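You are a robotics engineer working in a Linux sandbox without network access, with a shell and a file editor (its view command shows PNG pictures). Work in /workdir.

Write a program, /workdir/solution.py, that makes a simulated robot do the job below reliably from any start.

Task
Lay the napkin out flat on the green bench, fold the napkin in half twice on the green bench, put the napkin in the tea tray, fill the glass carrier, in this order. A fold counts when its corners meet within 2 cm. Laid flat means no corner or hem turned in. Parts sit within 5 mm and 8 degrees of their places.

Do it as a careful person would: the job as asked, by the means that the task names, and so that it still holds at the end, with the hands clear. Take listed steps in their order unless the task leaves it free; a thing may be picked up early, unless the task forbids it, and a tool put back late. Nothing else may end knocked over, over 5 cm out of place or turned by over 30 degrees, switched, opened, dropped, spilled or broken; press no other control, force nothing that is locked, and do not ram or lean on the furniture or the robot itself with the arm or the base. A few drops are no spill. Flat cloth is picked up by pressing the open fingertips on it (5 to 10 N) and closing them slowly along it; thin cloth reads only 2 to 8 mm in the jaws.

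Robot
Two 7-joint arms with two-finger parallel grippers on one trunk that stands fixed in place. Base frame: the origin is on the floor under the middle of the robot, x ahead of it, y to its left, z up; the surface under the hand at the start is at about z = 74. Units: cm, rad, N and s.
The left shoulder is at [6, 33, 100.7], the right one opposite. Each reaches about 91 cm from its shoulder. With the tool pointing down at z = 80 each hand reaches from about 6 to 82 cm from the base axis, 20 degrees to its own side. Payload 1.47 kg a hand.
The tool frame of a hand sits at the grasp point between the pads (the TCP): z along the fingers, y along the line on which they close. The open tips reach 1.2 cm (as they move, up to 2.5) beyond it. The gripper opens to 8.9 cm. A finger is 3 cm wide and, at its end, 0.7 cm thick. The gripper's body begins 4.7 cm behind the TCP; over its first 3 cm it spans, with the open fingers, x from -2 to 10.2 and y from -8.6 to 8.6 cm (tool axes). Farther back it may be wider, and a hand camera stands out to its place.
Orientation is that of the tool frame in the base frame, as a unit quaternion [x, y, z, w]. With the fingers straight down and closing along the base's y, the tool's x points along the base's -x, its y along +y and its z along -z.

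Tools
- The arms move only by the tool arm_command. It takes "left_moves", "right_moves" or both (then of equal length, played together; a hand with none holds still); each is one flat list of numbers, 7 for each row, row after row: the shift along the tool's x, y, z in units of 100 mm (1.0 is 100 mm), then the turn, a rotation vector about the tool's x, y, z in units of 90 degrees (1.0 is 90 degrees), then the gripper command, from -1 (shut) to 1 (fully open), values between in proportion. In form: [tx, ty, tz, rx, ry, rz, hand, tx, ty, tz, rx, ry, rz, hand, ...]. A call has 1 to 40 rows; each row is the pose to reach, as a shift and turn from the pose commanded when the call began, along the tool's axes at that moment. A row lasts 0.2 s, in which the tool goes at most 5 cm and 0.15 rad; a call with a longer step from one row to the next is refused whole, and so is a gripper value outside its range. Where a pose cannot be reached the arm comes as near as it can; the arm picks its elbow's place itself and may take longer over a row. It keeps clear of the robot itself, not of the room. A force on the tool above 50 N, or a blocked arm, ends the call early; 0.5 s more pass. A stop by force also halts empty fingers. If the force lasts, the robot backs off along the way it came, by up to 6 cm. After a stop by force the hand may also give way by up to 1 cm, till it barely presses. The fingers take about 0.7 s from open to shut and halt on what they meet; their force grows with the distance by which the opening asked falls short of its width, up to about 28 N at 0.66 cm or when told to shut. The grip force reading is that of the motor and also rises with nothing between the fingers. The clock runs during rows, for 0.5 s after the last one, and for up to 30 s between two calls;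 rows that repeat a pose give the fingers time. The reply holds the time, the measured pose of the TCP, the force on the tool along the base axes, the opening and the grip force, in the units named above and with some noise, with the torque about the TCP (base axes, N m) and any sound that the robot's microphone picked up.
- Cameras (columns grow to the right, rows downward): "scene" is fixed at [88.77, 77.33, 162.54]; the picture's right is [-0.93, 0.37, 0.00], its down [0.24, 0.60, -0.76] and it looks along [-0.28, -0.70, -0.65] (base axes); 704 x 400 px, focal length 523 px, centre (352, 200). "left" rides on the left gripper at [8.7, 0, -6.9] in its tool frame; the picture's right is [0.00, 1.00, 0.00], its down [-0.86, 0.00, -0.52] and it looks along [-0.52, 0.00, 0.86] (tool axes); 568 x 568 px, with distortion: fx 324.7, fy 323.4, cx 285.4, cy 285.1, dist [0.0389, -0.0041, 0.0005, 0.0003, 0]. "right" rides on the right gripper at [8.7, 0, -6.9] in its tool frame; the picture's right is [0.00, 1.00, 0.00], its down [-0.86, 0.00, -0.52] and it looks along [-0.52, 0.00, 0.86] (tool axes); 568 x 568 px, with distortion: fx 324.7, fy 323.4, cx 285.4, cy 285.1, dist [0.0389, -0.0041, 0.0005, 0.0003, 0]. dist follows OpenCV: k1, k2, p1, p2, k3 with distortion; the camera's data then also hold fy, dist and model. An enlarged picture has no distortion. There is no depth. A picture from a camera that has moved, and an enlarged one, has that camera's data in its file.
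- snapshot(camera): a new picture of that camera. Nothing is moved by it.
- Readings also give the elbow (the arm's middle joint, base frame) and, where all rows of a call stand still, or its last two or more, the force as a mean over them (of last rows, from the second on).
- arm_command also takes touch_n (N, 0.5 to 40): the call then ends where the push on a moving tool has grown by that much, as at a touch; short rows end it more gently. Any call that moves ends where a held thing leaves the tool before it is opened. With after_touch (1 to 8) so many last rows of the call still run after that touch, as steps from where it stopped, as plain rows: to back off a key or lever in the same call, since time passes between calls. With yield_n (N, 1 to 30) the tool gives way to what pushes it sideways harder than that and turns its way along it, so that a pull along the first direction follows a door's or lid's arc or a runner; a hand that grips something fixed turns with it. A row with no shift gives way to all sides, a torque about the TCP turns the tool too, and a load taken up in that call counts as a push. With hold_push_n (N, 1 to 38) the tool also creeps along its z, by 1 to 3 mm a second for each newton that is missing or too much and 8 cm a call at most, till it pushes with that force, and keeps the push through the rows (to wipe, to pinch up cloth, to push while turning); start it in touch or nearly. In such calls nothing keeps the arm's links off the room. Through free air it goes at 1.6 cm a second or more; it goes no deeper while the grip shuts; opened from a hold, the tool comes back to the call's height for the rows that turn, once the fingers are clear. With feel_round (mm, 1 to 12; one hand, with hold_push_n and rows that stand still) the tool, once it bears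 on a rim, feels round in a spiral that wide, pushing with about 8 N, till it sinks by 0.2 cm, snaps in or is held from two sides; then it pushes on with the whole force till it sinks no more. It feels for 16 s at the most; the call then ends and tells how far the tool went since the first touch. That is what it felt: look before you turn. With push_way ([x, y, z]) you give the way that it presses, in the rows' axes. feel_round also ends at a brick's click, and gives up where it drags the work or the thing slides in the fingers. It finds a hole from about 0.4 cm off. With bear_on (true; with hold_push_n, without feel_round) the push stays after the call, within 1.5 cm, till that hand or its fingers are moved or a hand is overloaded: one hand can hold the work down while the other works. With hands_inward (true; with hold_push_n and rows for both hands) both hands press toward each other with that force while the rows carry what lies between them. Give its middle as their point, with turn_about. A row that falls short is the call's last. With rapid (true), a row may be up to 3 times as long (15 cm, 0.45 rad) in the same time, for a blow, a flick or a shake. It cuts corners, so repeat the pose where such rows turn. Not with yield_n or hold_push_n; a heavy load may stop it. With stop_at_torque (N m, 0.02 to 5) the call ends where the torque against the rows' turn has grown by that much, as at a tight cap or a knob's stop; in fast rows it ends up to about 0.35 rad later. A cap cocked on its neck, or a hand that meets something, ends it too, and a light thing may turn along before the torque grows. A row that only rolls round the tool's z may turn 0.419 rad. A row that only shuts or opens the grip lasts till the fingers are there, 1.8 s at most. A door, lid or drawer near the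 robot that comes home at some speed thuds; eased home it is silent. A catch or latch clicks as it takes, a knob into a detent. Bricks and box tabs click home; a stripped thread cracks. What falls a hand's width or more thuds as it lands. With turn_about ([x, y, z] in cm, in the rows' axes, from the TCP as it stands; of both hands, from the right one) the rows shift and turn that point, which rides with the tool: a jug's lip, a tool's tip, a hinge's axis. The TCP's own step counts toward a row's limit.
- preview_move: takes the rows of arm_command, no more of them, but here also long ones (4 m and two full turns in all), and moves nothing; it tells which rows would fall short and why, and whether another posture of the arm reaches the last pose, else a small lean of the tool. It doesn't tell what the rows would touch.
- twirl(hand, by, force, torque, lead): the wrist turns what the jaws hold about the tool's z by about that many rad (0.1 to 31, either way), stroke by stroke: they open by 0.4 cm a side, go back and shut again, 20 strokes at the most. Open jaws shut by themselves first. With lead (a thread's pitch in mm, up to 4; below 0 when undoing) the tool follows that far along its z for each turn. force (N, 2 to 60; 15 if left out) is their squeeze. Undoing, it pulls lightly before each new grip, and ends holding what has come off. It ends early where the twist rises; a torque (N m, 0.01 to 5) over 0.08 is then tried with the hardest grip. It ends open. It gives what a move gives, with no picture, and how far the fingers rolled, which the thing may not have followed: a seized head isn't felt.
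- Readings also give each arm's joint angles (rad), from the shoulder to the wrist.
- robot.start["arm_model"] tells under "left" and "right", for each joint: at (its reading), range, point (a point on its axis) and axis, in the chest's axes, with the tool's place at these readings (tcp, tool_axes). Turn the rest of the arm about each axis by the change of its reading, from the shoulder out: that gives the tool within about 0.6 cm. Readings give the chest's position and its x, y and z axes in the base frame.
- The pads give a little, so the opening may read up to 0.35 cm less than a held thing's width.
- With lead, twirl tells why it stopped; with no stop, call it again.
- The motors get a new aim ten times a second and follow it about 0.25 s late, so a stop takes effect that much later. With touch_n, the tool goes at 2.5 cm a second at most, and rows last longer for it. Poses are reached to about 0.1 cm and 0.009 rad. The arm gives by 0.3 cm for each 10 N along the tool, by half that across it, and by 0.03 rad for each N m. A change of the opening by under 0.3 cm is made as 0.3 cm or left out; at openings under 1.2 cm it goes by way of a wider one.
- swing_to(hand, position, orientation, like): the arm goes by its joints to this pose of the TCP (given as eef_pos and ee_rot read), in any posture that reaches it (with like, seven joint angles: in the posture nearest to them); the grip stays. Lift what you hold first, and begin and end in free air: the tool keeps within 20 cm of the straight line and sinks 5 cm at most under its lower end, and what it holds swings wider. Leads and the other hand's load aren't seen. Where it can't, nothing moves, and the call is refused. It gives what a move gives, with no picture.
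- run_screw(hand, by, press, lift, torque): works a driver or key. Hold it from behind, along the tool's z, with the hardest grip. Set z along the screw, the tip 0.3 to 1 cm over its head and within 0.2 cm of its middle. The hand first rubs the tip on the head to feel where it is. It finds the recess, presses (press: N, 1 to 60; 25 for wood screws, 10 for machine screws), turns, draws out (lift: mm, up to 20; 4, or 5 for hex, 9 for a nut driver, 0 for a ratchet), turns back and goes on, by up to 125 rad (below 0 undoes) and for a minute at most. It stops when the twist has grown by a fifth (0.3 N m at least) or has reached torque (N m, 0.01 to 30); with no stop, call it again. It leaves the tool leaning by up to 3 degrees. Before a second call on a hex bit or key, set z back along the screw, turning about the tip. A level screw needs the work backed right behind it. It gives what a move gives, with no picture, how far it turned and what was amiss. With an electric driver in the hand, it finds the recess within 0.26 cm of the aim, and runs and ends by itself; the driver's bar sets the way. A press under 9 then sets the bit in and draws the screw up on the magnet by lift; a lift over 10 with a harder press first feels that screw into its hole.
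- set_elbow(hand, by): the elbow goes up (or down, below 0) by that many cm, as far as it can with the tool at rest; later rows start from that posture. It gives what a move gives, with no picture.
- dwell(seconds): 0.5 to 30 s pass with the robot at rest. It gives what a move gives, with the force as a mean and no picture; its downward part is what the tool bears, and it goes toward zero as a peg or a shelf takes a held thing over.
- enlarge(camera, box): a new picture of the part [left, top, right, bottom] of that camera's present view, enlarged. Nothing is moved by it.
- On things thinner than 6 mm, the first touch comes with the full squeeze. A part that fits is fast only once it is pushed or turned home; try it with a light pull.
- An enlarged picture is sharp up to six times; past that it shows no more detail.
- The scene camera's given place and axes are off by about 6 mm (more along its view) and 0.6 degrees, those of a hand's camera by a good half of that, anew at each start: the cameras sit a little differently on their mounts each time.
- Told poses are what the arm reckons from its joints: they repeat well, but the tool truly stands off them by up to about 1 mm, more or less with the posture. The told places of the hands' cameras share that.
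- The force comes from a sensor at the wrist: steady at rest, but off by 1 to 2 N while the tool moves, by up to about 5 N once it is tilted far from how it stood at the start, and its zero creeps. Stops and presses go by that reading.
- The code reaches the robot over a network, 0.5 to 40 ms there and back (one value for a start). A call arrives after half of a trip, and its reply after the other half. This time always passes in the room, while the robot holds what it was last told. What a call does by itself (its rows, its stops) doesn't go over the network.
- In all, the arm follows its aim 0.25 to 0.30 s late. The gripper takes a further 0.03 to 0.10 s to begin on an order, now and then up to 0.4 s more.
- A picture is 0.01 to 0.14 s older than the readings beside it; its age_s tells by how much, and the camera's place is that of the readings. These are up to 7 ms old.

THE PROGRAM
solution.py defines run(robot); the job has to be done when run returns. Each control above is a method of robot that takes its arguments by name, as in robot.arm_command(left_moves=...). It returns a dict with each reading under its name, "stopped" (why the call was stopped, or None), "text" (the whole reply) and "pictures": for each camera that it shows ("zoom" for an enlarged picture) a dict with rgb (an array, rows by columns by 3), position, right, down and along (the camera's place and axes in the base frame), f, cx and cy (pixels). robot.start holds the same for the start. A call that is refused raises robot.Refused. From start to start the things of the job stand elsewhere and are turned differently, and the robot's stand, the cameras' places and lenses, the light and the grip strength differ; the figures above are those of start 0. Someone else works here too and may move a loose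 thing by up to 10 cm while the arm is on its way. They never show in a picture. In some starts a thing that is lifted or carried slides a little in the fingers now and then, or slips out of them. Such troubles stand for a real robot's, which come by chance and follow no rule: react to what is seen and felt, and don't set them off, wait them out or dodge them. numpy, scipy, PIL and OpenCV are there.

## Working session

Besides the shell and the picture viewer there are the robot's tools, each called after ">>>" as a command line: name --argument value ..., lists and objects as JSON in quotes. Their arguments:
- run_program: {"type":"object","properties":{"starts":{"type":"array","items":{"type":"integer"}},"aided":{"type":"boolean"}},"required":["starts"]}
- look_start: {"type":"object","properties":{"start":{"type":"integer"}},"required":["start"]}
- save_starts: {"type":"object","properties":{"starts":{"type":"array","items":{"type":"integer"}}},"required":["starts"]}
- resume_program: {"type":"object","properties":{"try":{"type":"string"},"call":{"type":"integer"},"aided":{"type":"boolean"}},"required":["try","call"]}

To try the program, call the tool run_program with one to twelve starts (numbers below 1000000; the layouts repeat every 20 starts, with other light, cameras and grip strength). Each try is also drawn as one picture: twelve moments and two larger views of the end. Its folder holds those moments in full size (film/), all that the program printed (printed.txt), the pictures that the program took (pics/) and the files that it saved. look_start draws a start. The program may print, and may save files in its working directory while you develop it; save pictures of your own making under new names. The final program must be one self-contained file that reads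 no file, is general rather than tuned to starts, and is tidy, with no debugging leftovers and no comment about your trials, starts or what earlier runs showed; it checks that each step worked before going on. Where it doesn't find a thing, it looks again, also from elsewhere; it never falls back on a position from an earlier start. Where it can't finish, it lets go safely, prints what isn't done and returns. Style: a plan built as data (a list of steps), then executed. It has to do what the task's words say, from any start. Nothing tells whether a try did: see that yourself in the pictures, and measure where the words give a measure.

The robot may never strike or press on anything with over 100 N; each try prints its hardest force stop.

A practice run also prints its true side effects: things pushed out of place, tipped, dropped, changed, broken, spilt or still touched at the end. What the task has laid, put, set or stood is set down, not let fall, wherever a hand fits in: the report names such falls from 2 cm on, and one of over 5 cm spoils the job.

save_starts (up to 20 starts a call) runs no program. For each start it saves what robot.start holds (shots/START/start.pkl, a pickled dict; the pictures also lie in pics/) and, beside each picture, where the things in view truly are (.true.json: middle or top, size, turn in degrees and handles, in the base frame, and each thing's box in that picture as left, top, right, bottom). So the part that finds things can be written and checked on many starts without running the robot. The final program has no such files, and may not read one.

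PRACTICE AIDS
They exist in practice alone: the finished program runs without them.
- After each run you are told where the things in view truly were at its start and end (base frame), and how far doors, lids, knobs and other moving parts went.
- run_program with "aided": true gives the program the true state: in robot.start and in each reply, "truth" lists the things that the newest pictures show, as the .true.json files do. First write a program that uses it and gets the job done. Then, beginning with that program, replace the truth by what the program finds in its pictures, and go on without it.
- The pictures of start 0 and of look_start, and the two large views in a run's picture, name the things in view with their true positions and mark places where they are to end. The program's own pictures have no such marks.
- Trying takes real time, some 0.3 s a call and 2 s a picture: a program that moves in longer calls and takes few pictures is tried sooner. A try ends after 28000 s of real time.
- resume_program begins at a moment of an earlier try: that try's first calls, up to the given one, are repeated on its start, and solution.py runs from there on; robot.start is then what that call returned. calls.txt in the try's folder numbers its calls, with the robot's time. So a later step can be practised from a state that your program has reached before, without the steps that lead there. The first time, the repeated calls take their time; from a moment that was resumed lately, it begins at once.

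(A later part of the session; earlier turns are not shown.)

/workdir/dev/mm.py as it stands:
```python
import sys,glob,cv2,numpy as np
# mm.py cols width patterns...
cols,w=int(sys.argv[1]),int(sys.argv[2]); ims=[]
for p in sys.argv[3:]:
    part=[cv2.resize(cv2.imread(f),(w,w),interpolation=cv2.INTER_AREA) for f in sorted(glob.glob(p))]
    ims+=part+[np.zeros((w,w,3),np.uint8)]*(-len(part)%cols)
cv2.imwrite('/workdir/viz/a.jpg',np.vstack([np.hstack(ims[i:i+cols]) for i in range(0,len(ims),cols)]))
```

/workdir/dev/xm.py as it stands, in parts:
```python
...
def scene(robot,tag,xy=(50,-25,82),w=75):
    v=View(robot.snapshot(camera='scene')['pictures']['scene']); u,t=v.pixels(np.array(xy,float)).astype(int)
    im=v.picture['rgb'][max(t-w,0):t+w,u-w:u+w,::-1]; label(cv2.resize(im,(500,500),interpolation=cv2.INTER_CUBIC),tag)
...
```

```bash
cd /workdir; ls -lt --time-style=+%H:%M runs | awk '{print $6,$7}' | grep -E ' 0(3[5-9]|4|5[0-2])' | sort -k2 | uniq -f1 | head -40; for d in runs/04[0-9]_* runs/05[0-2]_*; do echo "== $d"; grep -v -E 'seen|weave|aim' $d/log.txt | cut -c1-170 | tail -7; done 2>/dev/null | head -130
```

```text
16:25 035_start69
16:29 036_start69
16:37 037_start69
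16:40 038_start69
16:48 039_start69
16:51 040_start69
16:55 041_start69
16:58 042_start69
17:02 043_start69
17:05 044_start69
17:13 045_start69
17:16 046_start69
17:23 047_start69
17:25 048_start69
17:30 049_start69
17:32 050_start69
17:37 051_start69
17:40 052_start69
== runs/040_start69
 [49.4 -42. 76.3]
 [51.7 -44. 74.5]
 [49.8 -41.6 77.2]]
237 landed call 8 [[48.5, -42.1, 75.7], [49.1, -43.2, 74.5], [51.5, -46.1, 74.5], [49.5, -42.6, 74.9]] 0.28 77.0 pairs [0.82 1.37 5.14]
240 pressed [[-0.2, 1.4, 1.8]] [[48.5, -42.2, 75.7], [49.1, -43.2, 74.5], [51.5, -46.1, 74.5], [49.5, -42.6, 74.9]]
246 tray call 14 [[48.5, -42.2, 75.7], [49.1, -43.2, 74.5], [51.5, -46.1, 74.5], [49.5, -42.6, 74.9]] 0.29 76.5 pairs [0.82 1.34 5.06]
246 frame [42.16 -51.73] 275.15 [18.27 17.82] area 0.28 mid [[42.0, -51.7, 74.8]]
== runs/041_start69
227 gathered 1.53 5.5 76.63 [[47.6, -18.5, 74.1], [48.3, -20.4, 74.1], [48.8, -19.8, 74.2], [48.8, -19.5, 74.1]]
228 shut 0.36 3.4 76.91 [[47.9, -17.7, 74.1], [48.7, -19.6, 74.1], [49.5, -20.1, 74.1], [49.4, -19.9, 74.1]]
231 mid call 9 [[49.2, -41.7, 76.8], [49.6, -42.1, 75.6], [50.9, -44.2, 74.6], [50.8, -44.2, 74.5]] 0.24 79.4 pairs [0.14 1.33 3.75]
232 landed call 10 [[48.8, -43.2, 74.5], [49.4, -44.2, 74.5], [50.7, -46.7, 74.6], [50.7, -46.7, 74.5]] 0.26 77.7 pairs [0.1 1.17 3.98]
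236 pressed [[0.1, 0., 0.3]] [[48.8, -43.2, 74.5], [49.4, -44.2, 74.5], [50.7, -46.7, 74.6], [50.7, -46.7, 74.5]]
239 tray call 15 [[48.8, -43.2, 74.5], [49.4, -44.2, 74.5], [50.7, -46.7, 74.6], [50.7, -46.7, 74.5]] 0.28 76.7 pairs [0.1 1.17 3.98]
239 frame [42.24 -53.2] 276.50 [17.53 16.96] area 0.25 mid [[42.2, -53.4, 74.7]]
== runs/042_start69
227 gathered 1.53 6.7 76.66 [[48.0, -18.5, 74.1], [48.7, -20.4, 74.1], [49.4, -20.1, 74.2], [49.3, -19.9, 74.1]]
228 shut 0.6 4.1 76.98 [[48.3, -18.0, 74.1], [49.0, -19.9, 74.1], [49.6, -19.6, 74.2], [49.6, -19.4, 74.1]]
231 mid call 9 [[49.1, -41.6, 77.6], [49.6, -42.0, 76.5], [50.7, -42.7, 75.4], [50.3, -42.1, 76.1]] 0.24 79.0 pairs [0.81 1. 2.93]
233 landed call 10 [[48.5, -43.1, 74.5], [49.1, -44.1, 74.5], [50.3, -45.8, 74.5], [49.9, -44.7, 74.5]] 0.26 77.4 pairs [1. 1.17 3.24]
236 pressed [[0.2, 1.8, 2.1]] [[48.5, -43.2, 74.5], [49.1, -44.2, 74.5], [50.2, -45.9, 74.5], [49.9, -44.8, 74.5]]
239 tray call 15 [[48.5, -43.2, 74.5], [49.1, -44.2, 74.5], [50.2, -45.9, 74.5], [49.9, -44.8, 74.5]] 0.27 76.1 pairs [1. 1.14 3.19]
239 frame [42.03 -53.15] 277.49 [17.28 17.03] area 0.26 mid [[42.1, -53.2, 74.7]]
== runs/043_start69
229 shut [0.21] [[48.7, -20.2, 74.1], [49.2, -22.1, 74.1], [50.0, -21.7, 74.1], [49.8, -21.1, 74.1]]
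229 shut 0.21 0.8 76.81 [[48.7, -20.2, 74.1], [49.2, -22.1, 74.1], [50.0, -21.7, 74.1], [49.8, -21.1, 74.1]]
232 mid call 6 [[49.8, -40.8, 77.1], [50.5, -42.2, 76.1], [52.6, -43.8, 74.6], [51.0, -41.6, 76.8]] 0.25 79.0 pairs [1.05 1.47 4.81]
233 landed call 7 [[49.4, -43.3, 74.5], [50.0, -45.0, 74.5], [52.3, -47.2, 74.5], [50.5, -44.2, 74.5]] 0.28 77.4 pairs [0.94 1.42 4.86]
237 pressed [[-0.9, -2.8, 7.4]] [[49.4, -43.3, 74.5], [50.0, -45.0, 74.5], [52.3, -47.2, 74.5], [50.5, -44.2, 74.5]]
240 tray call 12 [[49.4, -43.2, 74.5], [50.0, -44.9, 74.5], [52.3, -47.1, 74.5], [50.5, -44.1, 74.5]] 0.28 76.7 pairs [0.94 1.42 4.86]
240 frame [42.68 -52.75] 270.0 [17.72 17.7] area 0.27 mid [[42.6, -52.8, 74.8]]
== runs/044_start69
229 shut [0.21] [[49.0, -20.5, 74.1], [49.5, -22.4, 74.1], [50.3, -21.8, 74.1], [50.1, -21.3, 74.1]]
229 shut 0.21 0.5 76.89 [[49.0, -20.5, 74.1], [49.5, -22.4, 74.1], [50.3, -21.8, 74.1], [50.1, -21.3, 74.1]]
232 mid call 6 [[52.9, -39.9, 75.2], [53.1, -41.4, 76.3], [55.4, -45.4, 76.7], [53.9, -40.6, 76.2]] 0.27 78.5 pairs [1.14 1.58 6.22]
233 landed call 7 [[53.0, -43.5, 74.5], [53.1, -45.4, 74.5], [54.8, -49.1, 76.9], [53.9, -44.5, 74.5]] 0.29 78.1 pairs [1.2 1.35 6.35]
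237 pressed [[-1.5, -2.4, 6.4]] [[53.0, -43.5, 74.5], [53.1, -45.4, 74.5], [54.7, -49.0, 76.9], [53.9, -44.4, 74.5]]
240 tray call 12 [[53.0, -43.4, 74.5], [53.1, -45.3, 74.5], [54.7, -48.9, 76.9], [53.8, -44.4, 74.5]] 0.3 78.0 pairs [1.14 1.28 6.24]
240 frame [44.43 -51.22] 256.20 [18.28 18.58] area 0.28 mid [[44.2, -51.2, 74.8]]
== runs/045_start69
 [47.6 -28.9 74.1]]
242 landed call 15 [[46.6, -42.0, 76.6], [48.1, -43.9, 74.5], [50.5, -46.4, 74.5], [47.4, -42.1, 76.3]] 0.29 77.3 pairs [0.86 2.64 6.24]
242 MOVED tea tray [42.2, -55.1, 75.1] 0 call 16
246 pressed [[0., 1.2, 2.2]] [[46.6, -42.7, 76.6], [48.2, -44.6, 74.5], [50.5, -47.1, 74.5], [47.5, -42.8, 76.3]]
251 tray now [42.19 -55.02 0.66] [42.1 -54.26 0.86]
251 tray call 21 [[46.6, -42.7, 76.6], [48.2, -44.6, 74.5], [50.5, -47.1, 74.5], [47.5, -42.8, 76.3]] 0.3 77.0 pairs [0.95 2.64 6.24]
251 frame [41.75 -52.98] 280.77 [19. 17.61] area 0.28 mid [[41.6, -52.9, 74.8]]
== runs/046_start69
 [50.9 -31.6 77.9]
 [48.2 -27.8 74.1]]
233 landed call 19 [[46.6, -40.2, 78.0], [47.8, -41.7, 76.9], [52.1, -49.4, 74.5], [47.0, -41.8, 77.2]] 0.3 78.8 pairs [0.86 1.83 11.28]
236 pressed [[-0.1, 1.8, 2.9]] [[46.6, -40.8, 78.0], [47.9, -42.2, 76.9], [52.3, -50.0, 74.5], [47.0, -42.3, 77.2]]
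239 tray now [42.13 -54.91 0.68] [42.1 -54.26 0.86]
239 tray call 24 [[46.6, -40.8, 78.0], [47.9, -42.2, 76.9], [52.3, -50.0, 74.5], [47.0, -42.3, 77.2]] 0.3 78.5 pairs [0.95 1.75 11.37]
239 frame [42. -51.89] 284.54 [20.73 17.17] area 0.29 mid [[42.2, -51.7, 75.0]]
== runs/047_start69
234 landed 0.39 [-0.1 0.2 6.1] [[48.4 -50.7 75.6]
 [49.6 -50.7 74.7]
 [49.9 -50.4 76.1]
 [49.7 -49.2 76.]]
237 ironed call 13 [[49.2, -48.0, 74.5], [49.5, -46.9, 74.5], [50.4, -47.8, 75.1], [50.6, -46.8, 75.2]] 0.21 78.3 pairs [1.02 1.14 1.97]
240 tray call 17 [[49.2, -47.9, 74.5], [49.5, -46.8, 74.5], [50.4, -47.7, 75.1], [50.6, -46.7, 75.2]] 0.22 78.3 pairs [1.02 1.14 1.97]
240 frame [42.56 -53.63] 270.0 [14.42 17.] area 0.21 mid [[42.6, -54.0, 75.3]]
== runs/048_start69
236 landed 1.05 [0.1 -0.6 4.] [[49.8 -41.6 76.9]
 [49.8 -42.1 76.2]
 [46.2 -47.3 74.8]
 [44.1 -46.6 74.6]]
238 ironed call 13 [[49.1, -41.9, 76.5], [49.1, -42.1, 75.6], [47.3, -46.0, 74.9], [45.0, -46.3, 74.6]] 0.26 78.1 pairs [0.92 2.34 6.31]
242 tray call 17 [[49.1, -41.9, 76.5], [49.1, -42.1, 75.6], [47.4, -46.0, 74.8], [45.0, -46.3, 74.6]] 0.26 78.3 pairs [0.92 2.43 6.31]
242 frame [41.01 -50.52] 271.80 [17.76 16.59] area 0.25 mid [[41.3, -51.5, 75.2]]
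== runs/049_start69
236 landed 0.51 [0.5 -0.1 2.5] [[49.7 -53.1 74.5]
 [49.4 -55.7 74.5]
 [50.5 -54. 75.8]
 [50.4 -53.2 74.6]]
240 ironed [-0.1 0.2 0.4] call 12 [[49.2, -49.8, 74.5], [49.2, -51.6, 74.5], [50.5, -51.4, 74.7], [49.9, -49.7, 74.5]] 0.2 78.2 pairs [0.71 1.33 2.07]
243 tray call 16 [[49.2, -49.8, 74.5], [49.2, -51.6, 74.5], [50.5, -51.4, 74.7], [49.9, -49.7, 74.5]] 0.2 78.2 pairs [0.71 1.33 2.07]
243 frame [42.34 -56.89] 276.39 [12.84 17.11] area 0.19 mid [[42.3, -56.2, 75.3]]
== runs/050_start69
235 landed 0.81 [0.2 0.5 1.2] [[50.3 -46.7 74.5]
 [50.6 -48.5 74.5]
 [51. -48.7 74.6]
 [51. -47.6 74.5]]
239 ironed [0.4 0.2 4.2] call 12 [[49.8, -46.8, 74.5], [50.4, -48.6, 74.5], [50.8, -48.9, 74.6], [50.7, -47.7, 74.5]] 0.26 77.2 pairs [0.51 0.95 2.33]
242 tray call 16 [[49.8, -46.8, 74.5], [50.4, -48.6, 74.5], [50.8, -48.9, 74.6], [50.7, -47.7, 74.5]] 0.27 77.0 pairs [0.51 0.95 2.33]
242 frame [42.23 -55.51] 269.66 [16.62 17.02] area 0.24 mid [[42.2, -55.5, 74.9]]
== runs/051_start69
239 landed 0.51 [0.5 0.4 1.4] [[50.8 -46.6 74.5]
 [50. -46.2 74.5]
 [51. -47.8 74.7]
 [51. -46.5 74.5]]
242 ironed [0.1 -0.1 0.6] call 12 [[50.9, -46.6, 74.5], [50.0, -46.3, 74.5], [51.1, -47.8, 74.6], [51.0, -46.5, 74.6]] 0.25 77.7 pairs [0.17 0.95 1.86]
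246 tray call 16 [[50.9, -46.6, 74.5], [50.0, -46.3, 74.5], [51.1, -47.8, 74.6], [51.0, -46.5, 74.6]] 0.25 77.7 pairs [0.17 0.95 1.86]
246 frame [42.22 -53.53] 264.72 [15.71 17.29] area 0.23 mid [[42.1, -53.3, 75.1]]
== runs/052_start69
235 landed 0.57 [0. 0.9 3.2] [[52.2 -45.5 74.5]
 [52.2 -46.5 74.5]
 [51.4 -47.3 74.8]
 [51.6 -46.9 74.7]]
239 ironed [0.2 0.2 0.9] call 12 [[52.2, -45.2, 74.5], [52.2, -46.2, 74.5], [51.6, -47.1, 74.8], [51.8, -46.7, 74.7]] 0.23 78.0 pairs [0.46 0.67 2.01]
243 tray call 16 [[52.2, -45.2, 74.5], [52.2, -46.2, 74.5], [51.6, -47.1, 74.8], [51.8, -46.7, 74.7]] 0.23 78.0 pairs [0.46 0.67 2.01]
243 frame [42.76 -51.45] 264.90 [15.16 17.04] area 0.21 mid [[42.7, -51.9, 75.1]]
```

```bash
cd /workdir; for f in r10 r11 x20 rs; do echo "#### $f"; cat dev/$f.py; done | cut -c1-260; grep -l -i -E 'nudg|classic' dev/* runs/*/log.txt | head; for d in runs/05[4-9]_* runs/06[0-8]_*; do echo "== $d"; grep -E 'VARIANT|nudg|fold2 ' $d/log.txt | cut -c1-250 ; done
```

```text
#### r10
EXP=dict(tries=9,until=1e9,shift1=0.0,shift2=0.2,skew2=0,hem2=1.2,push2=9,aside3=1.5,skew=0.6,taut=-0.05,trail2=0,asym=0,free2=0.3,near=1.8,open2=8.9,extra=0.0,dir2=-1)
def run(robot):
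    arms,b=restore(robot); F=Folder(arms,b); F.way=180
    EXP.update([{},{'dir2':1},{'open2':6.8}][ticket()]); trace('VARIANT',EXP)
    arms.withdraw=lambda:None
    trace_gaps('fold1'); F.fold_again(); trace_gaps('fold2')
#### r11
EXP=dict(tries=9,until=1e9,shift1=0.0,shift2=0.5,skew2=0,hem2=1.2,push2=9,aside3=1.5,skew=0.6,taut=-0.05,trail2=35,asym=0,free2=0.3,near=1.8,open2=8.9,extra=0.0,dir2=1)
def rel(tag,way):
    C=own(); A=unit(way+np.array([180,90])); L=C[:,:2]@A.T
    trace(tag,'call',DBG['call'],'len',L[:,0]-L[:,0].min(),'side',L[:,1]-L[:,1].min(),'z',C[:,2]-74,'max %.2f'%norm(C[:,None]-C).max(),truth()[0]['lies_open'],truth()[0]['top_z'])
def close(arms,b,tag):
    c=own()[:,:2].mean(0); v=b.view('right',c,20,[arms.pose('right').yaw,180])
    save(np.ascontiguousarray(v.picture['rgb'][...,::-1]),'s_'+tag)
def push(arms,F,start,end,force):
    way=heading(end-start)
    holds=[h for h in (F.fingers.pressing('right',start,way+t,0.0) for t in (90,270)) if h]
    pose=min(holds,key=lambda h:h.cost+abs(h.pose.yaw-180)/100).pose
    arms.travel({'right':pose.over(4)}); down=F.fingers.touch_down({'right':pose})
    arms.move({**down,'rows':3},{'right':down['right'].tip_at(end),'step':0.5},hold_push_n=force)
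    rel('   pushed %s'%arms.force('right'),F.way)
    arms.move({'right':arms.pose('right').but(xy=arms.pose('right').xy-0.2*unit(way)).raised(3)},step=1.0)
    arms.reading=arms.robot.dwell(seconds=1.0); rel('   left',F.way)
def run(robot):
    arms,b=restore(robot); F=Folder(arms,b); F.way=180
    kind=['edge','press'][ticket()%2]; trace('VARIANT',kind,EXP)
    trace_gaps('fold1'); F.fold_again(); trace_gaps('fold2'); rel('folded',F.way); close(arms,b,'folded')
    A=unit(F.way+np.array([180,90]))
    for k in (0,1):
        L=own()[:,:2]@A.T; lo,hi=L.min(0),L.max(0)
        if hi[k]-lo[k]<0.9: continue
        s=np.zeros(2); s[1-k]=L[L[:,k].argmax(),1-k]-1.0; e=s.copy()
        if kind=='edge': s[k]=hi[k]+1.5; e[k]=lo[k]+0.7+0.2
        else: s[k]=hi[k]-0.8+0.7; e[k]=lo[k]+0.7-0.3
        push(arms,F,s@A,e@A,2.5); close(arms,b,'pushed%d'%k)
#### x20
def run(robot):
    arms,b=restore(robot); S=Spreader(arms,b); F=Folder(arms,b,S); F.way=270; F.margins=np.array([2.89,2.89])
    EXP.update([dict(h3=(8,7,5.2),look=lambda:zoom(arms,'rim',arms.pose('right').place-(0,0,4),70)),dict(h3=(7,6,4.6),aside3=1.5)][ticket()%2]); trace(EXP)
    F.seen=[Cloth(Map(arms.look('right'),b.napkin,26,BENCH+.5))]
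    F.put_in_tray(); c=b.see_napkin(height=30,z=TRAY_FLOOR+.5); trace_fold('tray',c,F.way)
#### rs
STOCK={97: [0.07, -0.21, -0.06, -0.01, -0.43, -0.1, -0.42, -0.08, -0.15, -0.24, 0.05, 0.19, 0.15, 47.51, -45.61, -23.4, 53.46, 12.0, -2.58, 40.22, 7.7, 31.73, 8.64, 41.56, 20.05, 31.43, 19.63, 23.93], 95: [-0.28, 0.13, -0.05, 0.01, -0.4, 0.37, 0.22, -0.09, -0.

import os
def ticket():
    for i in range(999):
        try: os.close(os.open('/tmp/ticket_%d'%i,os.O_CREAT|os.O_EXCL)); return i
        except FileExistsError: pass
def restore(robot):
    robot=Spy(robot); arms=Arms(robot); b=Bench(arms); n=np.array(STOCK[int(os.getcwd().split('start')[-1])])
    arms.mounts={'left':n[:6],'right':n[6:12]}; b.tray=n[13:16]; b.carrier=n[16:19]; b.glasses=list(n[19:27].reshape(4,2)); b.front=n[-1]; b.known=True
    b.napkin=np.array(truth()[0]['centre'][:2]); arms.aside['right']=b.tray[1]-4
    return arms,b
def shot(arms,hand,tag):
    save(np.ascontiguousarray(arms.look(hand).picture['rgb'][...,::-1]),'s_'+tag)
def zoom(arms,tag,at,half=60):
    c=View(arms.robot.snapshot(camera='scene')['pictures']['scene']).pixels(at).astype(int)
    im=arms.robot.enlarge(camera='scene',box=[int(v) for v in (c[0]-half,c[1]-half,c[0]+half,c[1]+half)])['pictures']['zoom']['rgb']
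    save(np.ascontiguousarray(im[...,::-1]),'s_'+tag)
== runs/054_start97
201 fold2 call 31 [[50.6, -7.0, 74.1], [51.1, -9.6, 74.1], [50.0, -7.9, 74.3], [49.4, -8.0, 74.2]] 0.26 76.1 pairs [0.62 1.1 2.65]
== runs/055_start95
311 fold2 call 28 [[53.8, -7.0, 74.5], [51.5, -7.6, 74.1], [52.2, -8.4, 74.1], [53.1, -7.2, 74.8]] 0.26 76.9 pairs [0.79 1.06 2.41]
== runs/056_start97
147 VARIANT {tries: 9, until: 1000000000.0, shift1: 0.0, shift2: 0.2, hem2: 1.1, push2: 10, aside3: 1.5, skew: 0.6, taut: 0.2, trail2: 45, asym: 1}
182 fold2 call 16 [[49.8, -6.9, 74.1], [51.1, -10.6, 74.1], [49.4, -7.9, 74.2], [48.6, -7.8, 74.2]] 0.25 77.4 pairs [0.81 1.08 3.92]
== runs/057_start95
275 VARIANT {tries: 9, until: 1000000000.0, shift1: 0.0, shift2: 0.2, hem2: 1.1, push2: 10, aside3: 1.5, skew: 0.6, taut: 0.2, trail2: 45, asym: 1}
305 fold2 call 14 [[54.6, -7.7, 74.5], [51.3, -8.3, 74.1], [52.5, -9.6, 74.1], [53.6, -8.0, 74.7]] 0.28 75.9 pairs [1.06 1.77 3.38]
== runs/058_start97
147 VARIANT {tries: 9, until: 1000000000.0, shift1: 0.0, shift2: 0.2, hem2: 1.1, push2: 10, aside3: 1.5, skew: 0.6, taut: 0.2, trail2: 45, asym: 1, free2: 0.9}
184 fold2 call 16 [[49.4, -7.4, 74.1], [50.6, -9.7, 74.1], [48.9, -9.1, 74.4], [48.3, -8.8, 74.4]] 0.25 77.1 pairs [0.67 1.8 2.59]
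== runs/059_start95
275 VARIANT {tries: 9, until: 1000000000.0, shift1: 0.0, shift2: 0.2, hem2: 1.1, push2: 10, aside3: 1.5, skew: 0.6, taut: 0.2, trail2: 45, asym: 1, free2: 0.9}
307 fold2 call 14 [[54.5, -6.2, 74.6], [52.2, -7.6, 74.1], [52.8, -8.1, 74.1], [54.6, -7.9, 74.6]] 0.28 76.0 pairs [0.78 1.7 2.74]
== runs/060_start97
147 VARIANT {tries: 9, until: 1000000000.0, shift1: 0.0, shift2: -0.1, skew2: 0, hem2: 1.2, push2: 9, aside3: 1.5, skew: 0.6, taut: 0.1, trail2: 45, asym: 0, free2: 0.5, near: 1.8, open2: 6.8}
174 fold2 call 15 [[47.8, -5.4, 74.1], [48.7, -7.5, 74.1], [49.6, -6.7, 74.1], [48.2, -5.8, 74.4]] 0.25 77.3 pairs [0.64 1.2 2.28]
== runs/061_start95
275 VARIANT {tries: 9, until: 1000000000.0, shift1: 0.0, shift2: -0.1, skew2: 0, hem2: 1.2, push2: 9, aside3: 1.5, skew: 0.6, taut: 0.1, trail2: 45, asym: 0, free2: 0.5, near: 1.8, open2: 6.8}
298 fold2 call 13 [[51.1, -5.1, 75.1], [51.7, -6.7, 74.1], [52.0, -6.9, 74.1], [51.9, -6.9, 75.1]] 0.24 77.4 pairs [0.36 1. 2.25]
== runs/062_start97
147 VARIANT {tries: 9, until: 1000000000.0, shift1: 0.0, shift2: 0.0, skew2: 0, hem2: 1.2, push2: 9, aside3: 1.5, skew: 0.6, taut: -0.05, trail2: 45, asym: 0, free2: 0.3, near: 1.8, open2: 8.9, extra: 4.0}
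188 fold2 call 26 [[46.6, -8.3, 74.1], [46.7, -9.9, 74.1], [48.0, -10.0, 74.4], [47.6, -9.7, 74.4]] 0.25 76.9 pairs [0.5 0.97 2.22]
== runs/063_start97
147 VARIANT {tries: 9, until: 1000000000.0, shift1: 0.0, shift2: 0.2, skew2: 0, hem2: 1.2, push2: 9, aside3: 1.5, skew: 0.6, taut: -0.05, trail2: 0, asym: 0, free2: 0.3, near: 1.8, open2: 8.9, extra: 0.0, dir2: -1}
== runs/064_start95
275 VARIANT {tries: 9, until: 1000000000.0, shift1: 0.0, shift2: 0.2, skew2: 0, hem2: 1.2, push2: 9, aside3: 1.5, skew: 0.6, taut: -0.05, trail2: 0, asym: 0, free2: 0.3, near: 1.8, open2: 8.9, extra: 0.0, dir2: 1}
306 fold2 call 15 [[52.4, -5.5, 74.5], [52.7, -8.8, 74.3], [53.2, -9.0, 74.1], [52.5, -7.3, 74.8]] 0.27 76.4 pairs [0.57 1.59 3.61]
== runs/065_start97
147 VARIANT {tries: 9, until: 1000000000.0, shift1: 0.0, shift2: 0.2, skew2: 0, hem2: 1.2, push2: 9, aside3: 1.5, skew: 0.6, taut: -0.05, trail2: 0, asym: 0, free2: 0.3, near: 1.8, open2: 6.8, extra: 0.0, dir2: -1}
== runs/066_start97
147 VARIANT edge {tries: 9, until: 1000000000.0, shift1: 0.0, shift2: 0.5, skew2: 0, hem2: 1.2, push2: 9, aside3: 1.5, skew: 0.6, taut: -0.05, trail2: 35, asym: 0, free2: 0.3, near: 1.8, open2: 8.9, extra: 0.0, dir2: 1}
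182 fold2 call 18 [[50.1, -5.6, 74.1], [50.4, -7.8, 74.1], [49.6, -8.8, 74.4], [48.9, -8.4, 74.4]] 0.28 75.8 pairs [0.81 1.32 3.25]
== runs/067_start97
147 VARIANT press {tries: 9, until: 1000000000.0, shift1: 0.0, shift2: 0.5, skew2: 0, hem2: 1.2, push2: 9, aside3: 1.5, skew: 0.6, taut: -0.05, trail2: 35, asym: 0, free2: 0.3, near: 1.8, open2: 8.9, extra: 0.0, dir2: 1}
182 fold2 call 18 [[47.5, -5.6, 74.1], [48.4, -7.6, 74.1], [49.8, -8.2, 74.2], [48.5, -7.5, 74.3]] 0.28 76.1 pairs [0.24 1.48 3.47]
== runs/068_start97
193 fold2 call 27 [[50.1, -5.4, 74.1], [50.5, -7.2, 74.1], [50.0, -6.4, 74.3], [48.9, -5.7, 74.4]] 0.28 75.7 pairs [0.96 1.02 2.21]
253 fold2 call 64 [[58.4, -4.8, 74.2], [57.9, -5.4, 74.1], [57.2, -6.0, 74.3], [56.2, -4.8, 74.4]] 0.19 78.9 pairs [0.79 0.94 2.21]
```

```bash
cd /workdir; cat parts/p5_arms.py; cat parts/p1_geometry.py | head -60
```

```text
# ---------------------------------------------------------------- poses of a hand
@dataclass(frozen=True)
class Pose:
    """A hand's pose. The jaws close across yaw; lean is the way the fingers point off the vertical."""
    x: float
    y: float
    z: float
    yaw: float = 90.0
    lean_x: float = 0.0
    lean_y: float = 0.0
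    grip: float = OPEN

    @property
    def xy(self):
        return np.array([self.x, self.y])

    @property
    def place(self):
        return np.array([self.x, self.y, self.z])

    @property
    def lean(self):
        return np.array([self.lean_x, self.lean_y])

    @cached_property
    def axes(self):
        tilt = cv2.Rodrigues(np.radians([self.lean_y, -self.lean_x, 0.0]))[0]
        cos, sin = unit(self.yaw)
        return tilt @ np.array([[-cos, -sin, 0], [-sin, cos, 0], [0, 0, -1]])

    @property
    def tip(self):
        """The point between the fingertips."""
        return self.place + tip_length(self.grip) * self.axes[:, 2]

    @property
    def numbers(self):
        return np.array([self.x, self.y, self.z, self.yaw, self.lean_x, self.lean_y, self.grip])

    def but(self, xy=None, lean=None, **changes):
        if xy is not None:
            changes.update(x=xy[0], y=xy[1])
        if lean is not None:
            changes.update(lean_x=lean[0], lean_y=lean[1])
        return replace(self, **changes)

    def raised(self, height):
        return self.but(z=self.z + height)

    def over(self, height, surface=BENCH):
        """The same pose with the lowest point of the fingertips that high over a surface."""
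        down = np.abs(self.axes[2])
        return self.but(z=surface + height + down @ [1.0, self.grip / 2 + 0.5, tip_length(self.grip)])

    def tip_at(self, xy):
        """The same pose with the point between the fingertips over xy."""
        return self.but(xy=xy - tip_length(self.grip) * self.axes[:2, 2])


def tip_length(grip):
    """How far the fingertips reach beyond the TCP."""
    return np.interp(grip, (0, 2, 4.5, 6, 7.5, OPEN), (2.55, 2.55, 2.4, 2.15, 1.75, 1.2))


def wrist_of(hand, pose):
    along = pose.axes[:, 2]
    flange = pose.place - 24.7 * along
    across = SHOULDER[hand] - flange
    across = across - (across @ along) * along
    return flange + 7.6 * across / norm(across)


def bearing(hand, xy):
    return heading(xy - SHOULDER[hand][:2])


def elbow_of(hand, wrist):
    """The place of the elbow when it stands straight up between shoulder and wrist."""
    span = norm(wrist - SHOULDER[hand])
    way = (wrist - SHOULDER[hand]) / span
    up = np.array([0, 0, 1.0]) - way[2] * way
    along = np.clip((span ** 2 + 29.8 ** 2 - 35.1 ** 2) / (2 * span), -29.8, 29.8)
    return SHOULDER[hand] + along * way + math.sqrt(29.8 ** 2 - along ** 2) * up / norm(up)


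def within_reach(hand, pose):
    """Whether the arm takes this pose: wrist bent, last joint inside its range, camera off the bench."""
    wrist = wrist_of(hand, pose)
    forearm = wrist - elbow_of(hand, wrist)
    return (14 < norm(wrist - SHOULDER[hand]) < 62.7 and forearm @ pose.axes[:, 2] < 0.9 * norm(forearm)
            and norm((wrist - SHOULDER[hand])[:2]) > 10 and norm(pose.xy - SHOULDER[hand][:2]) > 24
            and 22 < pose.yaw - bearing(hand, pose.xy) < 338
            and pose.z + pose.axes[2] @ (10.9, 0, -6.3) > BENCH + 1.8)


def leant_to_reach(hand, pose):
    """The pose with as much outward lean added as the arm needs to reach it."""
    for extra in range(0, 60, 2):
        leant = pose.but(lean=pose.lean + extra * unit(bearing(hand, pose.xy)))
        if norm(wrist_of(hand, leant) - SHOULDER[hand]) < 61.5 or norm(leant.lean) > 52:
            break
    return leant


def tips_pose(hand, xy, height, yaw, grip=0.0, lean=(0, 0)):
    """The pose that has the fingertips this high over xy, leaning outward if the reach asks for it."""
    for extra in range(0, 60, 2):
        pose = Pose(0, 0, 0, yaw, *(lean + extra * unit(bearing(hand, xy))), grip).over(height).tip_at(xy)
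        if norm(wrist_of(hand, pose) - SHOULDER[hand]) < 61.5 or norm(pose.lean) > 52:
            break
    return pose


def hand_points(pose):
    """Points that fill the shape of the fingers, the gripper and its camera."""
    half, tip = pose.grip / 2, tip_length(pose.grip)
    flare = 5.0 + 0.8 * half
    boxes = [((-2.3, 2.3), (-flare, flare), (-8, -4.4)), ((-3.7, 3.7), (-5.2, 5.2), (-15, -8)),
             ((-5.6, -3.7), (-2.5, 2.5), (-12, -7.7)), ((7.4, 10.9), (-1.5, 1.5), (-10, -6.3)),
             ((3.7, 9), (0, 0), (-12, -12))]
    for side in (-1, 1):
        boxes += [((-1.5, 1.5), (side * half, side * (half + 0.7)), (tip - 0.8, tip)),
                  ((-1.5, 1.5), (side * half, side * (half + 1.4)), (-1.5, tip - 0.8)),
                  ((-1.8, 1.8), (side * half, side * (half + 3.0)), (-4.4, -2.5))]
    points = [np.stack(np.meshgrid(*[np.linspace(a, b, 1 + math.ceil(abs(b - a) / 1.6)) for a, b in box]), -1)
              for box in boxes]
    return pose.place + np.vstack([box.reshape(-1, 3) for box in points]) @ pose.axes.T


def arm_points(hand, pose):
    """Points along the middle of the wrist and the forearm, with the elbow up."""
    wrist = wrist_of(hand, pose)
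    stem = pose.place - np.arange(16, 29, 3)[:, None] * pose.axes[:, 2]
    return np.vstack([stem, np.linspace(wrist, elbow_of(hand, wrist), 12)])


def gap_between(poses):
    """The least distance between the two arms."""
    parts = [[(hand_points(poses[hand]), 0.3), (arm_points(hand, poses[hand]), 5.0)] for hand in HANDS]
    return min(cKDTree(a).query(b)[0].min() - ra - rb for (a, ra), (b, rb) in itertools.product(*parts))


def leant_apart(poses):
    """Poses with the wrists leant to their own sides, as far as is needed to keep the arms apart."""
    for extra in range(0, 36, 4):
        leant = {hand: leant_to_reach(hand, pose.but(lean_y=pose.lean_y - extra * SIDE[hand]))
                 for hand, pose in poses.items()}
        if len(poses) < 2 or gap_between(leant) > 6:
            break
    return leant


def distance_from(posts, points):
    """The least distance of points from upright cylinders, given as rows (x, y, radius, top)."""
    points = points[:, None]
    beside, above = norm(points[..., :2] - posts[:, :2]) - posts[:, 2], points[..., 2] - posts[:, 3]
    outside = np.hypot(np.maximum(beside, 0), np.maximum(above, 0))
    return (outside + np.minimum(np.maximum(beside, above), 0)).min(initial=99.0)


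def clearance(pose, posts):
    return distance_from(posts, hand_points(pose))


# ---------------------------------------------------------------- moving the arms
class Arms:
    """Moves both arms through poses and keeps their newest readings."""

    def __init__(self, robot):
        self.robot, self.reading = robot, robot.start
        self.grip = {hand: self.width(hand) if robot.start[hand + "_gripper_force"] < 8 else 0.0
                     for hand in HANDS}
        self.mounts = {hand: np.zeros(6) for hand in HANDS}
        self.aside = {"left": 36.0, "right": -45.0}     # y at which an idle hand waits

    def width(self, hand):
        return self.reading[hand + "_gripper_width"]

    def holds(self, hand):
        """Whether a hand is shut on something."""
        return self.grip[hand] == 0 and self.width(hand) > 0.07

    def force(self, hand):
        return np.array(self.reading[hand + "_wrist_force"])

    def pose(self, hand):
        place = np.array(self.reading[hand + "_eef_pos"], float)
        axes = Rotation.from_quat(self.reading[hand + "_ee_rot"]).as_matrix()
        lean = axes[:2, 2] / np.sinc(np.arccos(np.clip(-axes[2, 2], -1, 1)) / np.pi) * 180 / np.pi
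        yaw = -heading((Pose(0, 0, 0, 0, *lean).axes.T @ axes)[:2, 0])
        roll = np.degrees(self.reading[hand + "_joint angles"][6]) * SIDE[hand]
        rough = bearing(hand, place[:2]) + 180 + roll
        return Pose(*place, rough + wrap(yaw - rough), *lean, self.grip[hand])

    def look(self, hand):
        return View(self.robot.snapshot(camera=hand)["pictures"][hand], self.mounts[hand])

    def move(self, *stops, step=4.5, fast=False, **options):
        """Go through stops, each a dict of poses by hand, with "step" for its own cm per row.

        Returns why the move was stopped, or None.
        """
        now = {hand: self.pose(hand).numbers for hand in HANDS if any(hand in stop for stop in stops)}
        rows = []
        for stop in stops:
            goal = {hand: stop[hand].numbers if hand in stop else now[hand] for hand in now}
            count = stop.get("rows", 1)
            for hand in now:
                change = goal[hand] - now[hand]
                count = max(count, math.ceil(norm(change[:3]) / stop.get("step", 9.0 if fast else step)),
                            math.ceil(norm(change[3:6]) / (20 if fast else 7.5)))
            rows += [{hand: Pose(*(now[hand] + (goal[hand] - now[hand]) * (k + 1) / count)) for hand in now}
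                     for k in range(count)]
            now = goal
        while rows:
            count = 1
            while count < min(len(rows), 40) and all(
                    np.abs(pose.numbers - rows[0][hand].numbers)[3:6].sum() < 150
                    for hand, pose in rows[count].items()):
                count += 1
            part, rows = rows[:count], rows[count:]
            moves = {hand + "_moves": [number for row in part for number in self.row(hand, row[hand])]
                     for hand in now}
            try:
                self.reading = self.robot.arm_command(**moves, **options, **({"rapid": True} if fast else {}))
            except self.robot.Refused as refusal:
                trace("refused", refusal)  # DBG
                return str(refusal)
            trace_move(self, part[-1])  # DBG
            self.grip.update({hand: pose.grip for hand, pose in part[-1].items()})
            if self.reading["stopped"]:
                return self.reading["stopped"]
            if "out of reach" in self.reading["text"]:
                return "out of reach"
        return None

    def row(self, hand, goal):
        """A pose as a row of arm_command."""
        now = self.pose(hand)
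        turn = Rotation.from_matrix(now.axes.T @ goal.axes).as_rotvec()
        numbers = [*((goal.place - now.place) @ now.axes / 10), *(turn / (np.pi / 2)),
                   np.clip(2 * goal.grip / OPEN - 1, -1, 1)]
        return [float(number) for number in numbers]

    def arrived(self, poses, slack=0.5):
        return all(norm(self.pose(hand).place - pose.place) < slack
                   and norm((self.pose(hand).numbers - pose.numbers)[3:6]) < 4 for hand, pose in poses.items())

    def untwist(self, hand):
        """Swing an arm whose joints have drifted back to the posture with the elbow straight up."""
        joints = self.reading[hand + "_joint angles"]
        if self.holds(hand) or abs(joints[2]) < 0.7 and abs(joints[4]) < 1.4 and joints[5] > 0:
            return
        pose, side = self.pose(hand), SIDE[hand]
        way = bearing(hand, pose.xy)
        pose = pose.but(z=max(pose.z, CLEAR + 4), yaw=np.clip(pose.yaw, way + 40, way + 320))
        pose = leant_to_reach(hand, pose)
        like = np.radians([-side * way, 0, 0, 120, 0, 70, side * (pose.yaw - way - 180)])
        try:
            self.reading = self.robot.swing_to(hand=hand, position=pose.place.tolist(), like=like.tolist(),
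                                               orientation=Rotation.from_matrix(pose.axes).as_quat().tolist())
            trace_move(self, {hand: pose})  # DBG
        except self.robot.Refused as refusal:
            trace("refused swing", refusal)  # DBG
            return

    def raise_elbows(self):
        """Bring up an elbow that has swung aside, toward the other arm."""
        for hand in HANDS:
            upright = elbow_of(hand, wrist_of(hand, self.pose(hand)))
            if SIDE[hand] * (upright - self.reading[hand + "_elbow"])[1] > 9:
                trace("   elbow", hand, upright, self.reading[hand + "_elbow"])  # DBG
                with contextlib.suppress(self.robot.Refused):
                    self.reading = self.robot.set_elbow(hand=hand, by=20)
                trace("   elbow now", self.reading[hand + "_elbow"], self.reading["time_s"])  # DBG

    def least_gap(self, *stops):
        """The least distance between the arms on the way through stops."""
        now, gaps = {hand: self.pose(hand) for hand in HANDS}, []
        for stop in stops:
            goal = {**now, **stop}
            gaps += [gap_between({hand: Pose(*between(now[hand].numbers, goal[hand].numbers, share))
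                                  for hand in HANDS}) for share in np.linspace(0, 1, 7)[1:]]
            now = goal
        return min(gaps)

    def route(self, poses):
        """Stops that lead to poses and keep the arms apart, by a bow to the side if need be; or None."""
        now = {hand: self.pose(hand) for hand in HANDS}
        need = min(5.0, gap_between(now), max(1.5, gap_between({**now, **poses}))) - 0.5
        for bow in (0, 8, 16):
            wide = [{hand: leant_to_reach(hand, ends[hand].but(y=ends[hand].y + bow * SIDE[hand]))
                     for hand in poses} for ends in (now, poses)]
            stops = wide * bool(bow) + [poses]
            if self.least_gap(*stops) > need:
                return stops
        trace("   no route", self.least_gap(poses), need)  # DBG
        return None

    def withdraw(self):
        """Raise both hands, after drawing the left one out from under the right arm if it is there."""
        self.raise_elbows()
        left, right = (self.pose(hand) for hand in HANDS)

        def stops(aside):
            drawn = {"left": left.but(y=left.y + aside, z=left.z + aside / 4), "right": right.raised(aside / 2)}
            return drawn, {hand: leant_to_reach(hand, pose.but(z=CLEAR)) for hand, pose in drawn.items()}

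        self.move(*max(map(stops, (0, 8, 16, 24)), key=lambda way: min(4.0, self.least_gap(*way))), step=4.0)

    def park(self, hand):
        """Take a hand to the side, out of the other hand's way."""
        pose = Pose(38, self.aside[hand], CLEAR + 8, np.clip(self.pose(hand).yaw, 60, 270), grip=self.grip[hand])
        if norm(self.pose(hand).place - pose.place) > 2:
            self.travel({hand: pose}, make_way=False)

    def travel(self, poses, make_way=True):
        """Take hands to poses, over everything on the bench. Returns whether they got there."""
        high = poses
        if any(pose.z < CLEAR for pose in poses.values()):
            high = leant_apart({hand: pose.but(z=max(pose.z, CLEAR)) for hand, pose in poses.items()})
        for _ in range(2):
            low = {hand: self.pose(hand) for hand in poses if self.pose(hand).z < CLEAR - 0.5}
            if low:
                self.move(leant_apart({hand: pose.but(z=CLEAR) for hand, pose in low.items()}), fast=True)
            for hand in HANDS:
                if make_way and hand not in poses and not self.holds(hand) and self.least_gap(high, poses) < 12:
                    self.park(hand)
            for hand in poses:
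                self.untwist(hand)
            self.raise_elbows()
            stops = self.route(high)
            if stops is None:
                return False
            if high != poses:
                stops += [high, {**poses, "step": 5.0}]
            if self.move(*stops, fast=True) is None and self.arrived(poses):
                return True
        return False


"""Lay a napkin flat, fold it twice, put it in the tea tray and fill the glass carrier.

Lengths are in cm and angles in degrees, all in the robot's base frame.
"""
import contextlib
import itertools
import math
from dataclasses import dataclass, replace
from functools import cached_property

import cv2
import numpy as np
from scipy import ndimage, optimize
from scipy.interpolate import RBFInterpolator
from scipy.spatial import cKDTree
from scipy.spatial.transform import Rotation

# ---------------------------------------------------------------- sizes
BENCH = 74.0                        # height of the bench top
NAPKIN = 33.5                       # side of the napkin
CHECK, STRIPE = 3.35, 0.92          # period of its checks, width of a stripe
TRAY_HALF, TRAY_BASE, TRAY_ROUND = 12.4, 12.0, 1.8      # half widths, corner radius
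TRAY_RIM, TRAY_FLOOR = BENCH + 2.2, BENCH + 0.4
GLASS_RADIUS, GLASS_RIM = 2.7, BENCH + 8.0
RING_RADIUS, RING_OFFSET, RING_HEIGHT = 2.76, 5.2, BENCH + 4.55
WIRE, FLOOR_RADIUS, HANDLE_TOP = 0.16, 3.0, BENCH + 13.3

SHOULDER = {"left": np.array([6.0, 33.0, 100.7]), "right": np.array([6.0, -33.0, 100.7])}
HANDS = tuple(SHOULDER)
SIDE = {"left": 1, "right": -1}
CLEAR = BENCH + 20.0                # a hand travels over everything at this height
OPEN = 8.9                          # widest opening of the jaws
CAMERA = np.array([8.7, 0.0, -6.9])  # place of a hand's camera in its tool frame


class Failure(Exception):
    """A step could not be done."""


class Moved(Failure):
    """Something is no longer where it was last seen."""


# ---------------------------------------------------------------- geometry
def unit(angle):
    """Unit vector(s) in the plane of the bench."""
    return np.stack([np.cos(np.radians(angle)), np.sin(np.radians(angle))], -1)


def heading(vector):
    return np.degrees(np.arctan2(vector[..., 1], vector[..., 0]))


def norm(vector):
    return np.linalg.norm(vector, axis=-1)


def wrap(angle, period=360.0):
    return (angle + period / 2) % period - period / 2
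```

```bash
cd /workdir; for n in 066 067; do grep -E 'folded|pushed|left' runs/${n}_*/log.txt | cut -c1-230; done; python3 dev/mm.py 3 480 'runs/066_*/d*s_*.jpg' 'runs/067_*/d*s_*.jpg'; python3 -c "
import json,glob
f=glob.glob('/workdir/shots/*/pics/*scene.true.json')[0]; d=json.load(open(f))
for t in (d if isinstance(d,list) else d.get('things',d)): 
    if 'napkin' in str(t.get('name')): print(t)
"
```

```text
182 folded call 18 len [3.2 1.01 0. 0.39] side [1.17 1.49 0.7 0.] z [0.1 0.1 0.4 0.4] max 3.25 0.28 75.8
193 pushed [-0.2 1.5 2.9] call 26 len [1. 0.81 0. 0.19] side [1.19 1.39 0.7 0.] z [0.1 0.1 1.2 1.2] max 1.88 0.26 75.8
194 left call 28 len [2.7 0.81 0. 0.39] side [1.18 1.5 0.7 0.] z [0.1 0.1 0.5 0.5] max 2.77 0.27 75.8
206 pushed [2.2 0. 3.7] call 35 len [2.7 0.8 0. 0.29] side [0.88 0.7 0.7 0.] z [0.1 0. 0.7 0.7] max 2.77 0.27 75.8
207 left call 37 len [2.7 0.81 0. 0.39] side [0.98 1.3 0.7 0.] z [0.1 0.1 0.4 0.5] max 2.73 0.28 75.8
182 folded call 18 len [2.58 0.59 0. 0.69] side [0. 0.92 2.32 1.02] z [0.1 0.1 0.2 0.3] max 3.47 0.28 76.1
193 pushed [0.3 0.4 2.5] call 26 len [1.78 0.09 0. 0.49] side [0. 0.61 2.32 1.01] z [0. 0.5 2. 1.2] max 3.54 0.27 76.1
194 left call 28 len [2.78 0.79 0. 0.69] side [0. 0.92 2.42 1.22] z [0.1 0.1 0.1 0.3] max 3.69 0.28 76.0
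205 pushed [0.5 -0.1 2.] call 35 len [2.69 0.49 0. 0.69] side [0. 0.12 1.52 0.22] z [0.5 0.1 0. 0.1] max 3.13 0.27 76.3
206 left call 37 len [2.78 0.68 0. 0.79] side [0. 0.82 2.62 1.12] z [0.1 0.1 0.2 0.1] max 3.82 0.28 76.0
{'name': 'napkin', 'centre': [42.0, -20.0, 76.1], 'corners': [[32.8, -17.8, 75.0], [32.5, -25.2, 74.6], [50.3, -23.7, 74.8], [48.7, -15.9, 78.0]], 'top_z': 81.2, 'own_corners': [[43.4, -18.5, 74.1], [32.5, -25.2, 74.6], [36.4, -17.5, 75.2], [43.2, -22.6, 78.9]], 'lies_open': 0.17, 'box': [334, 173, 394, 212]}
```

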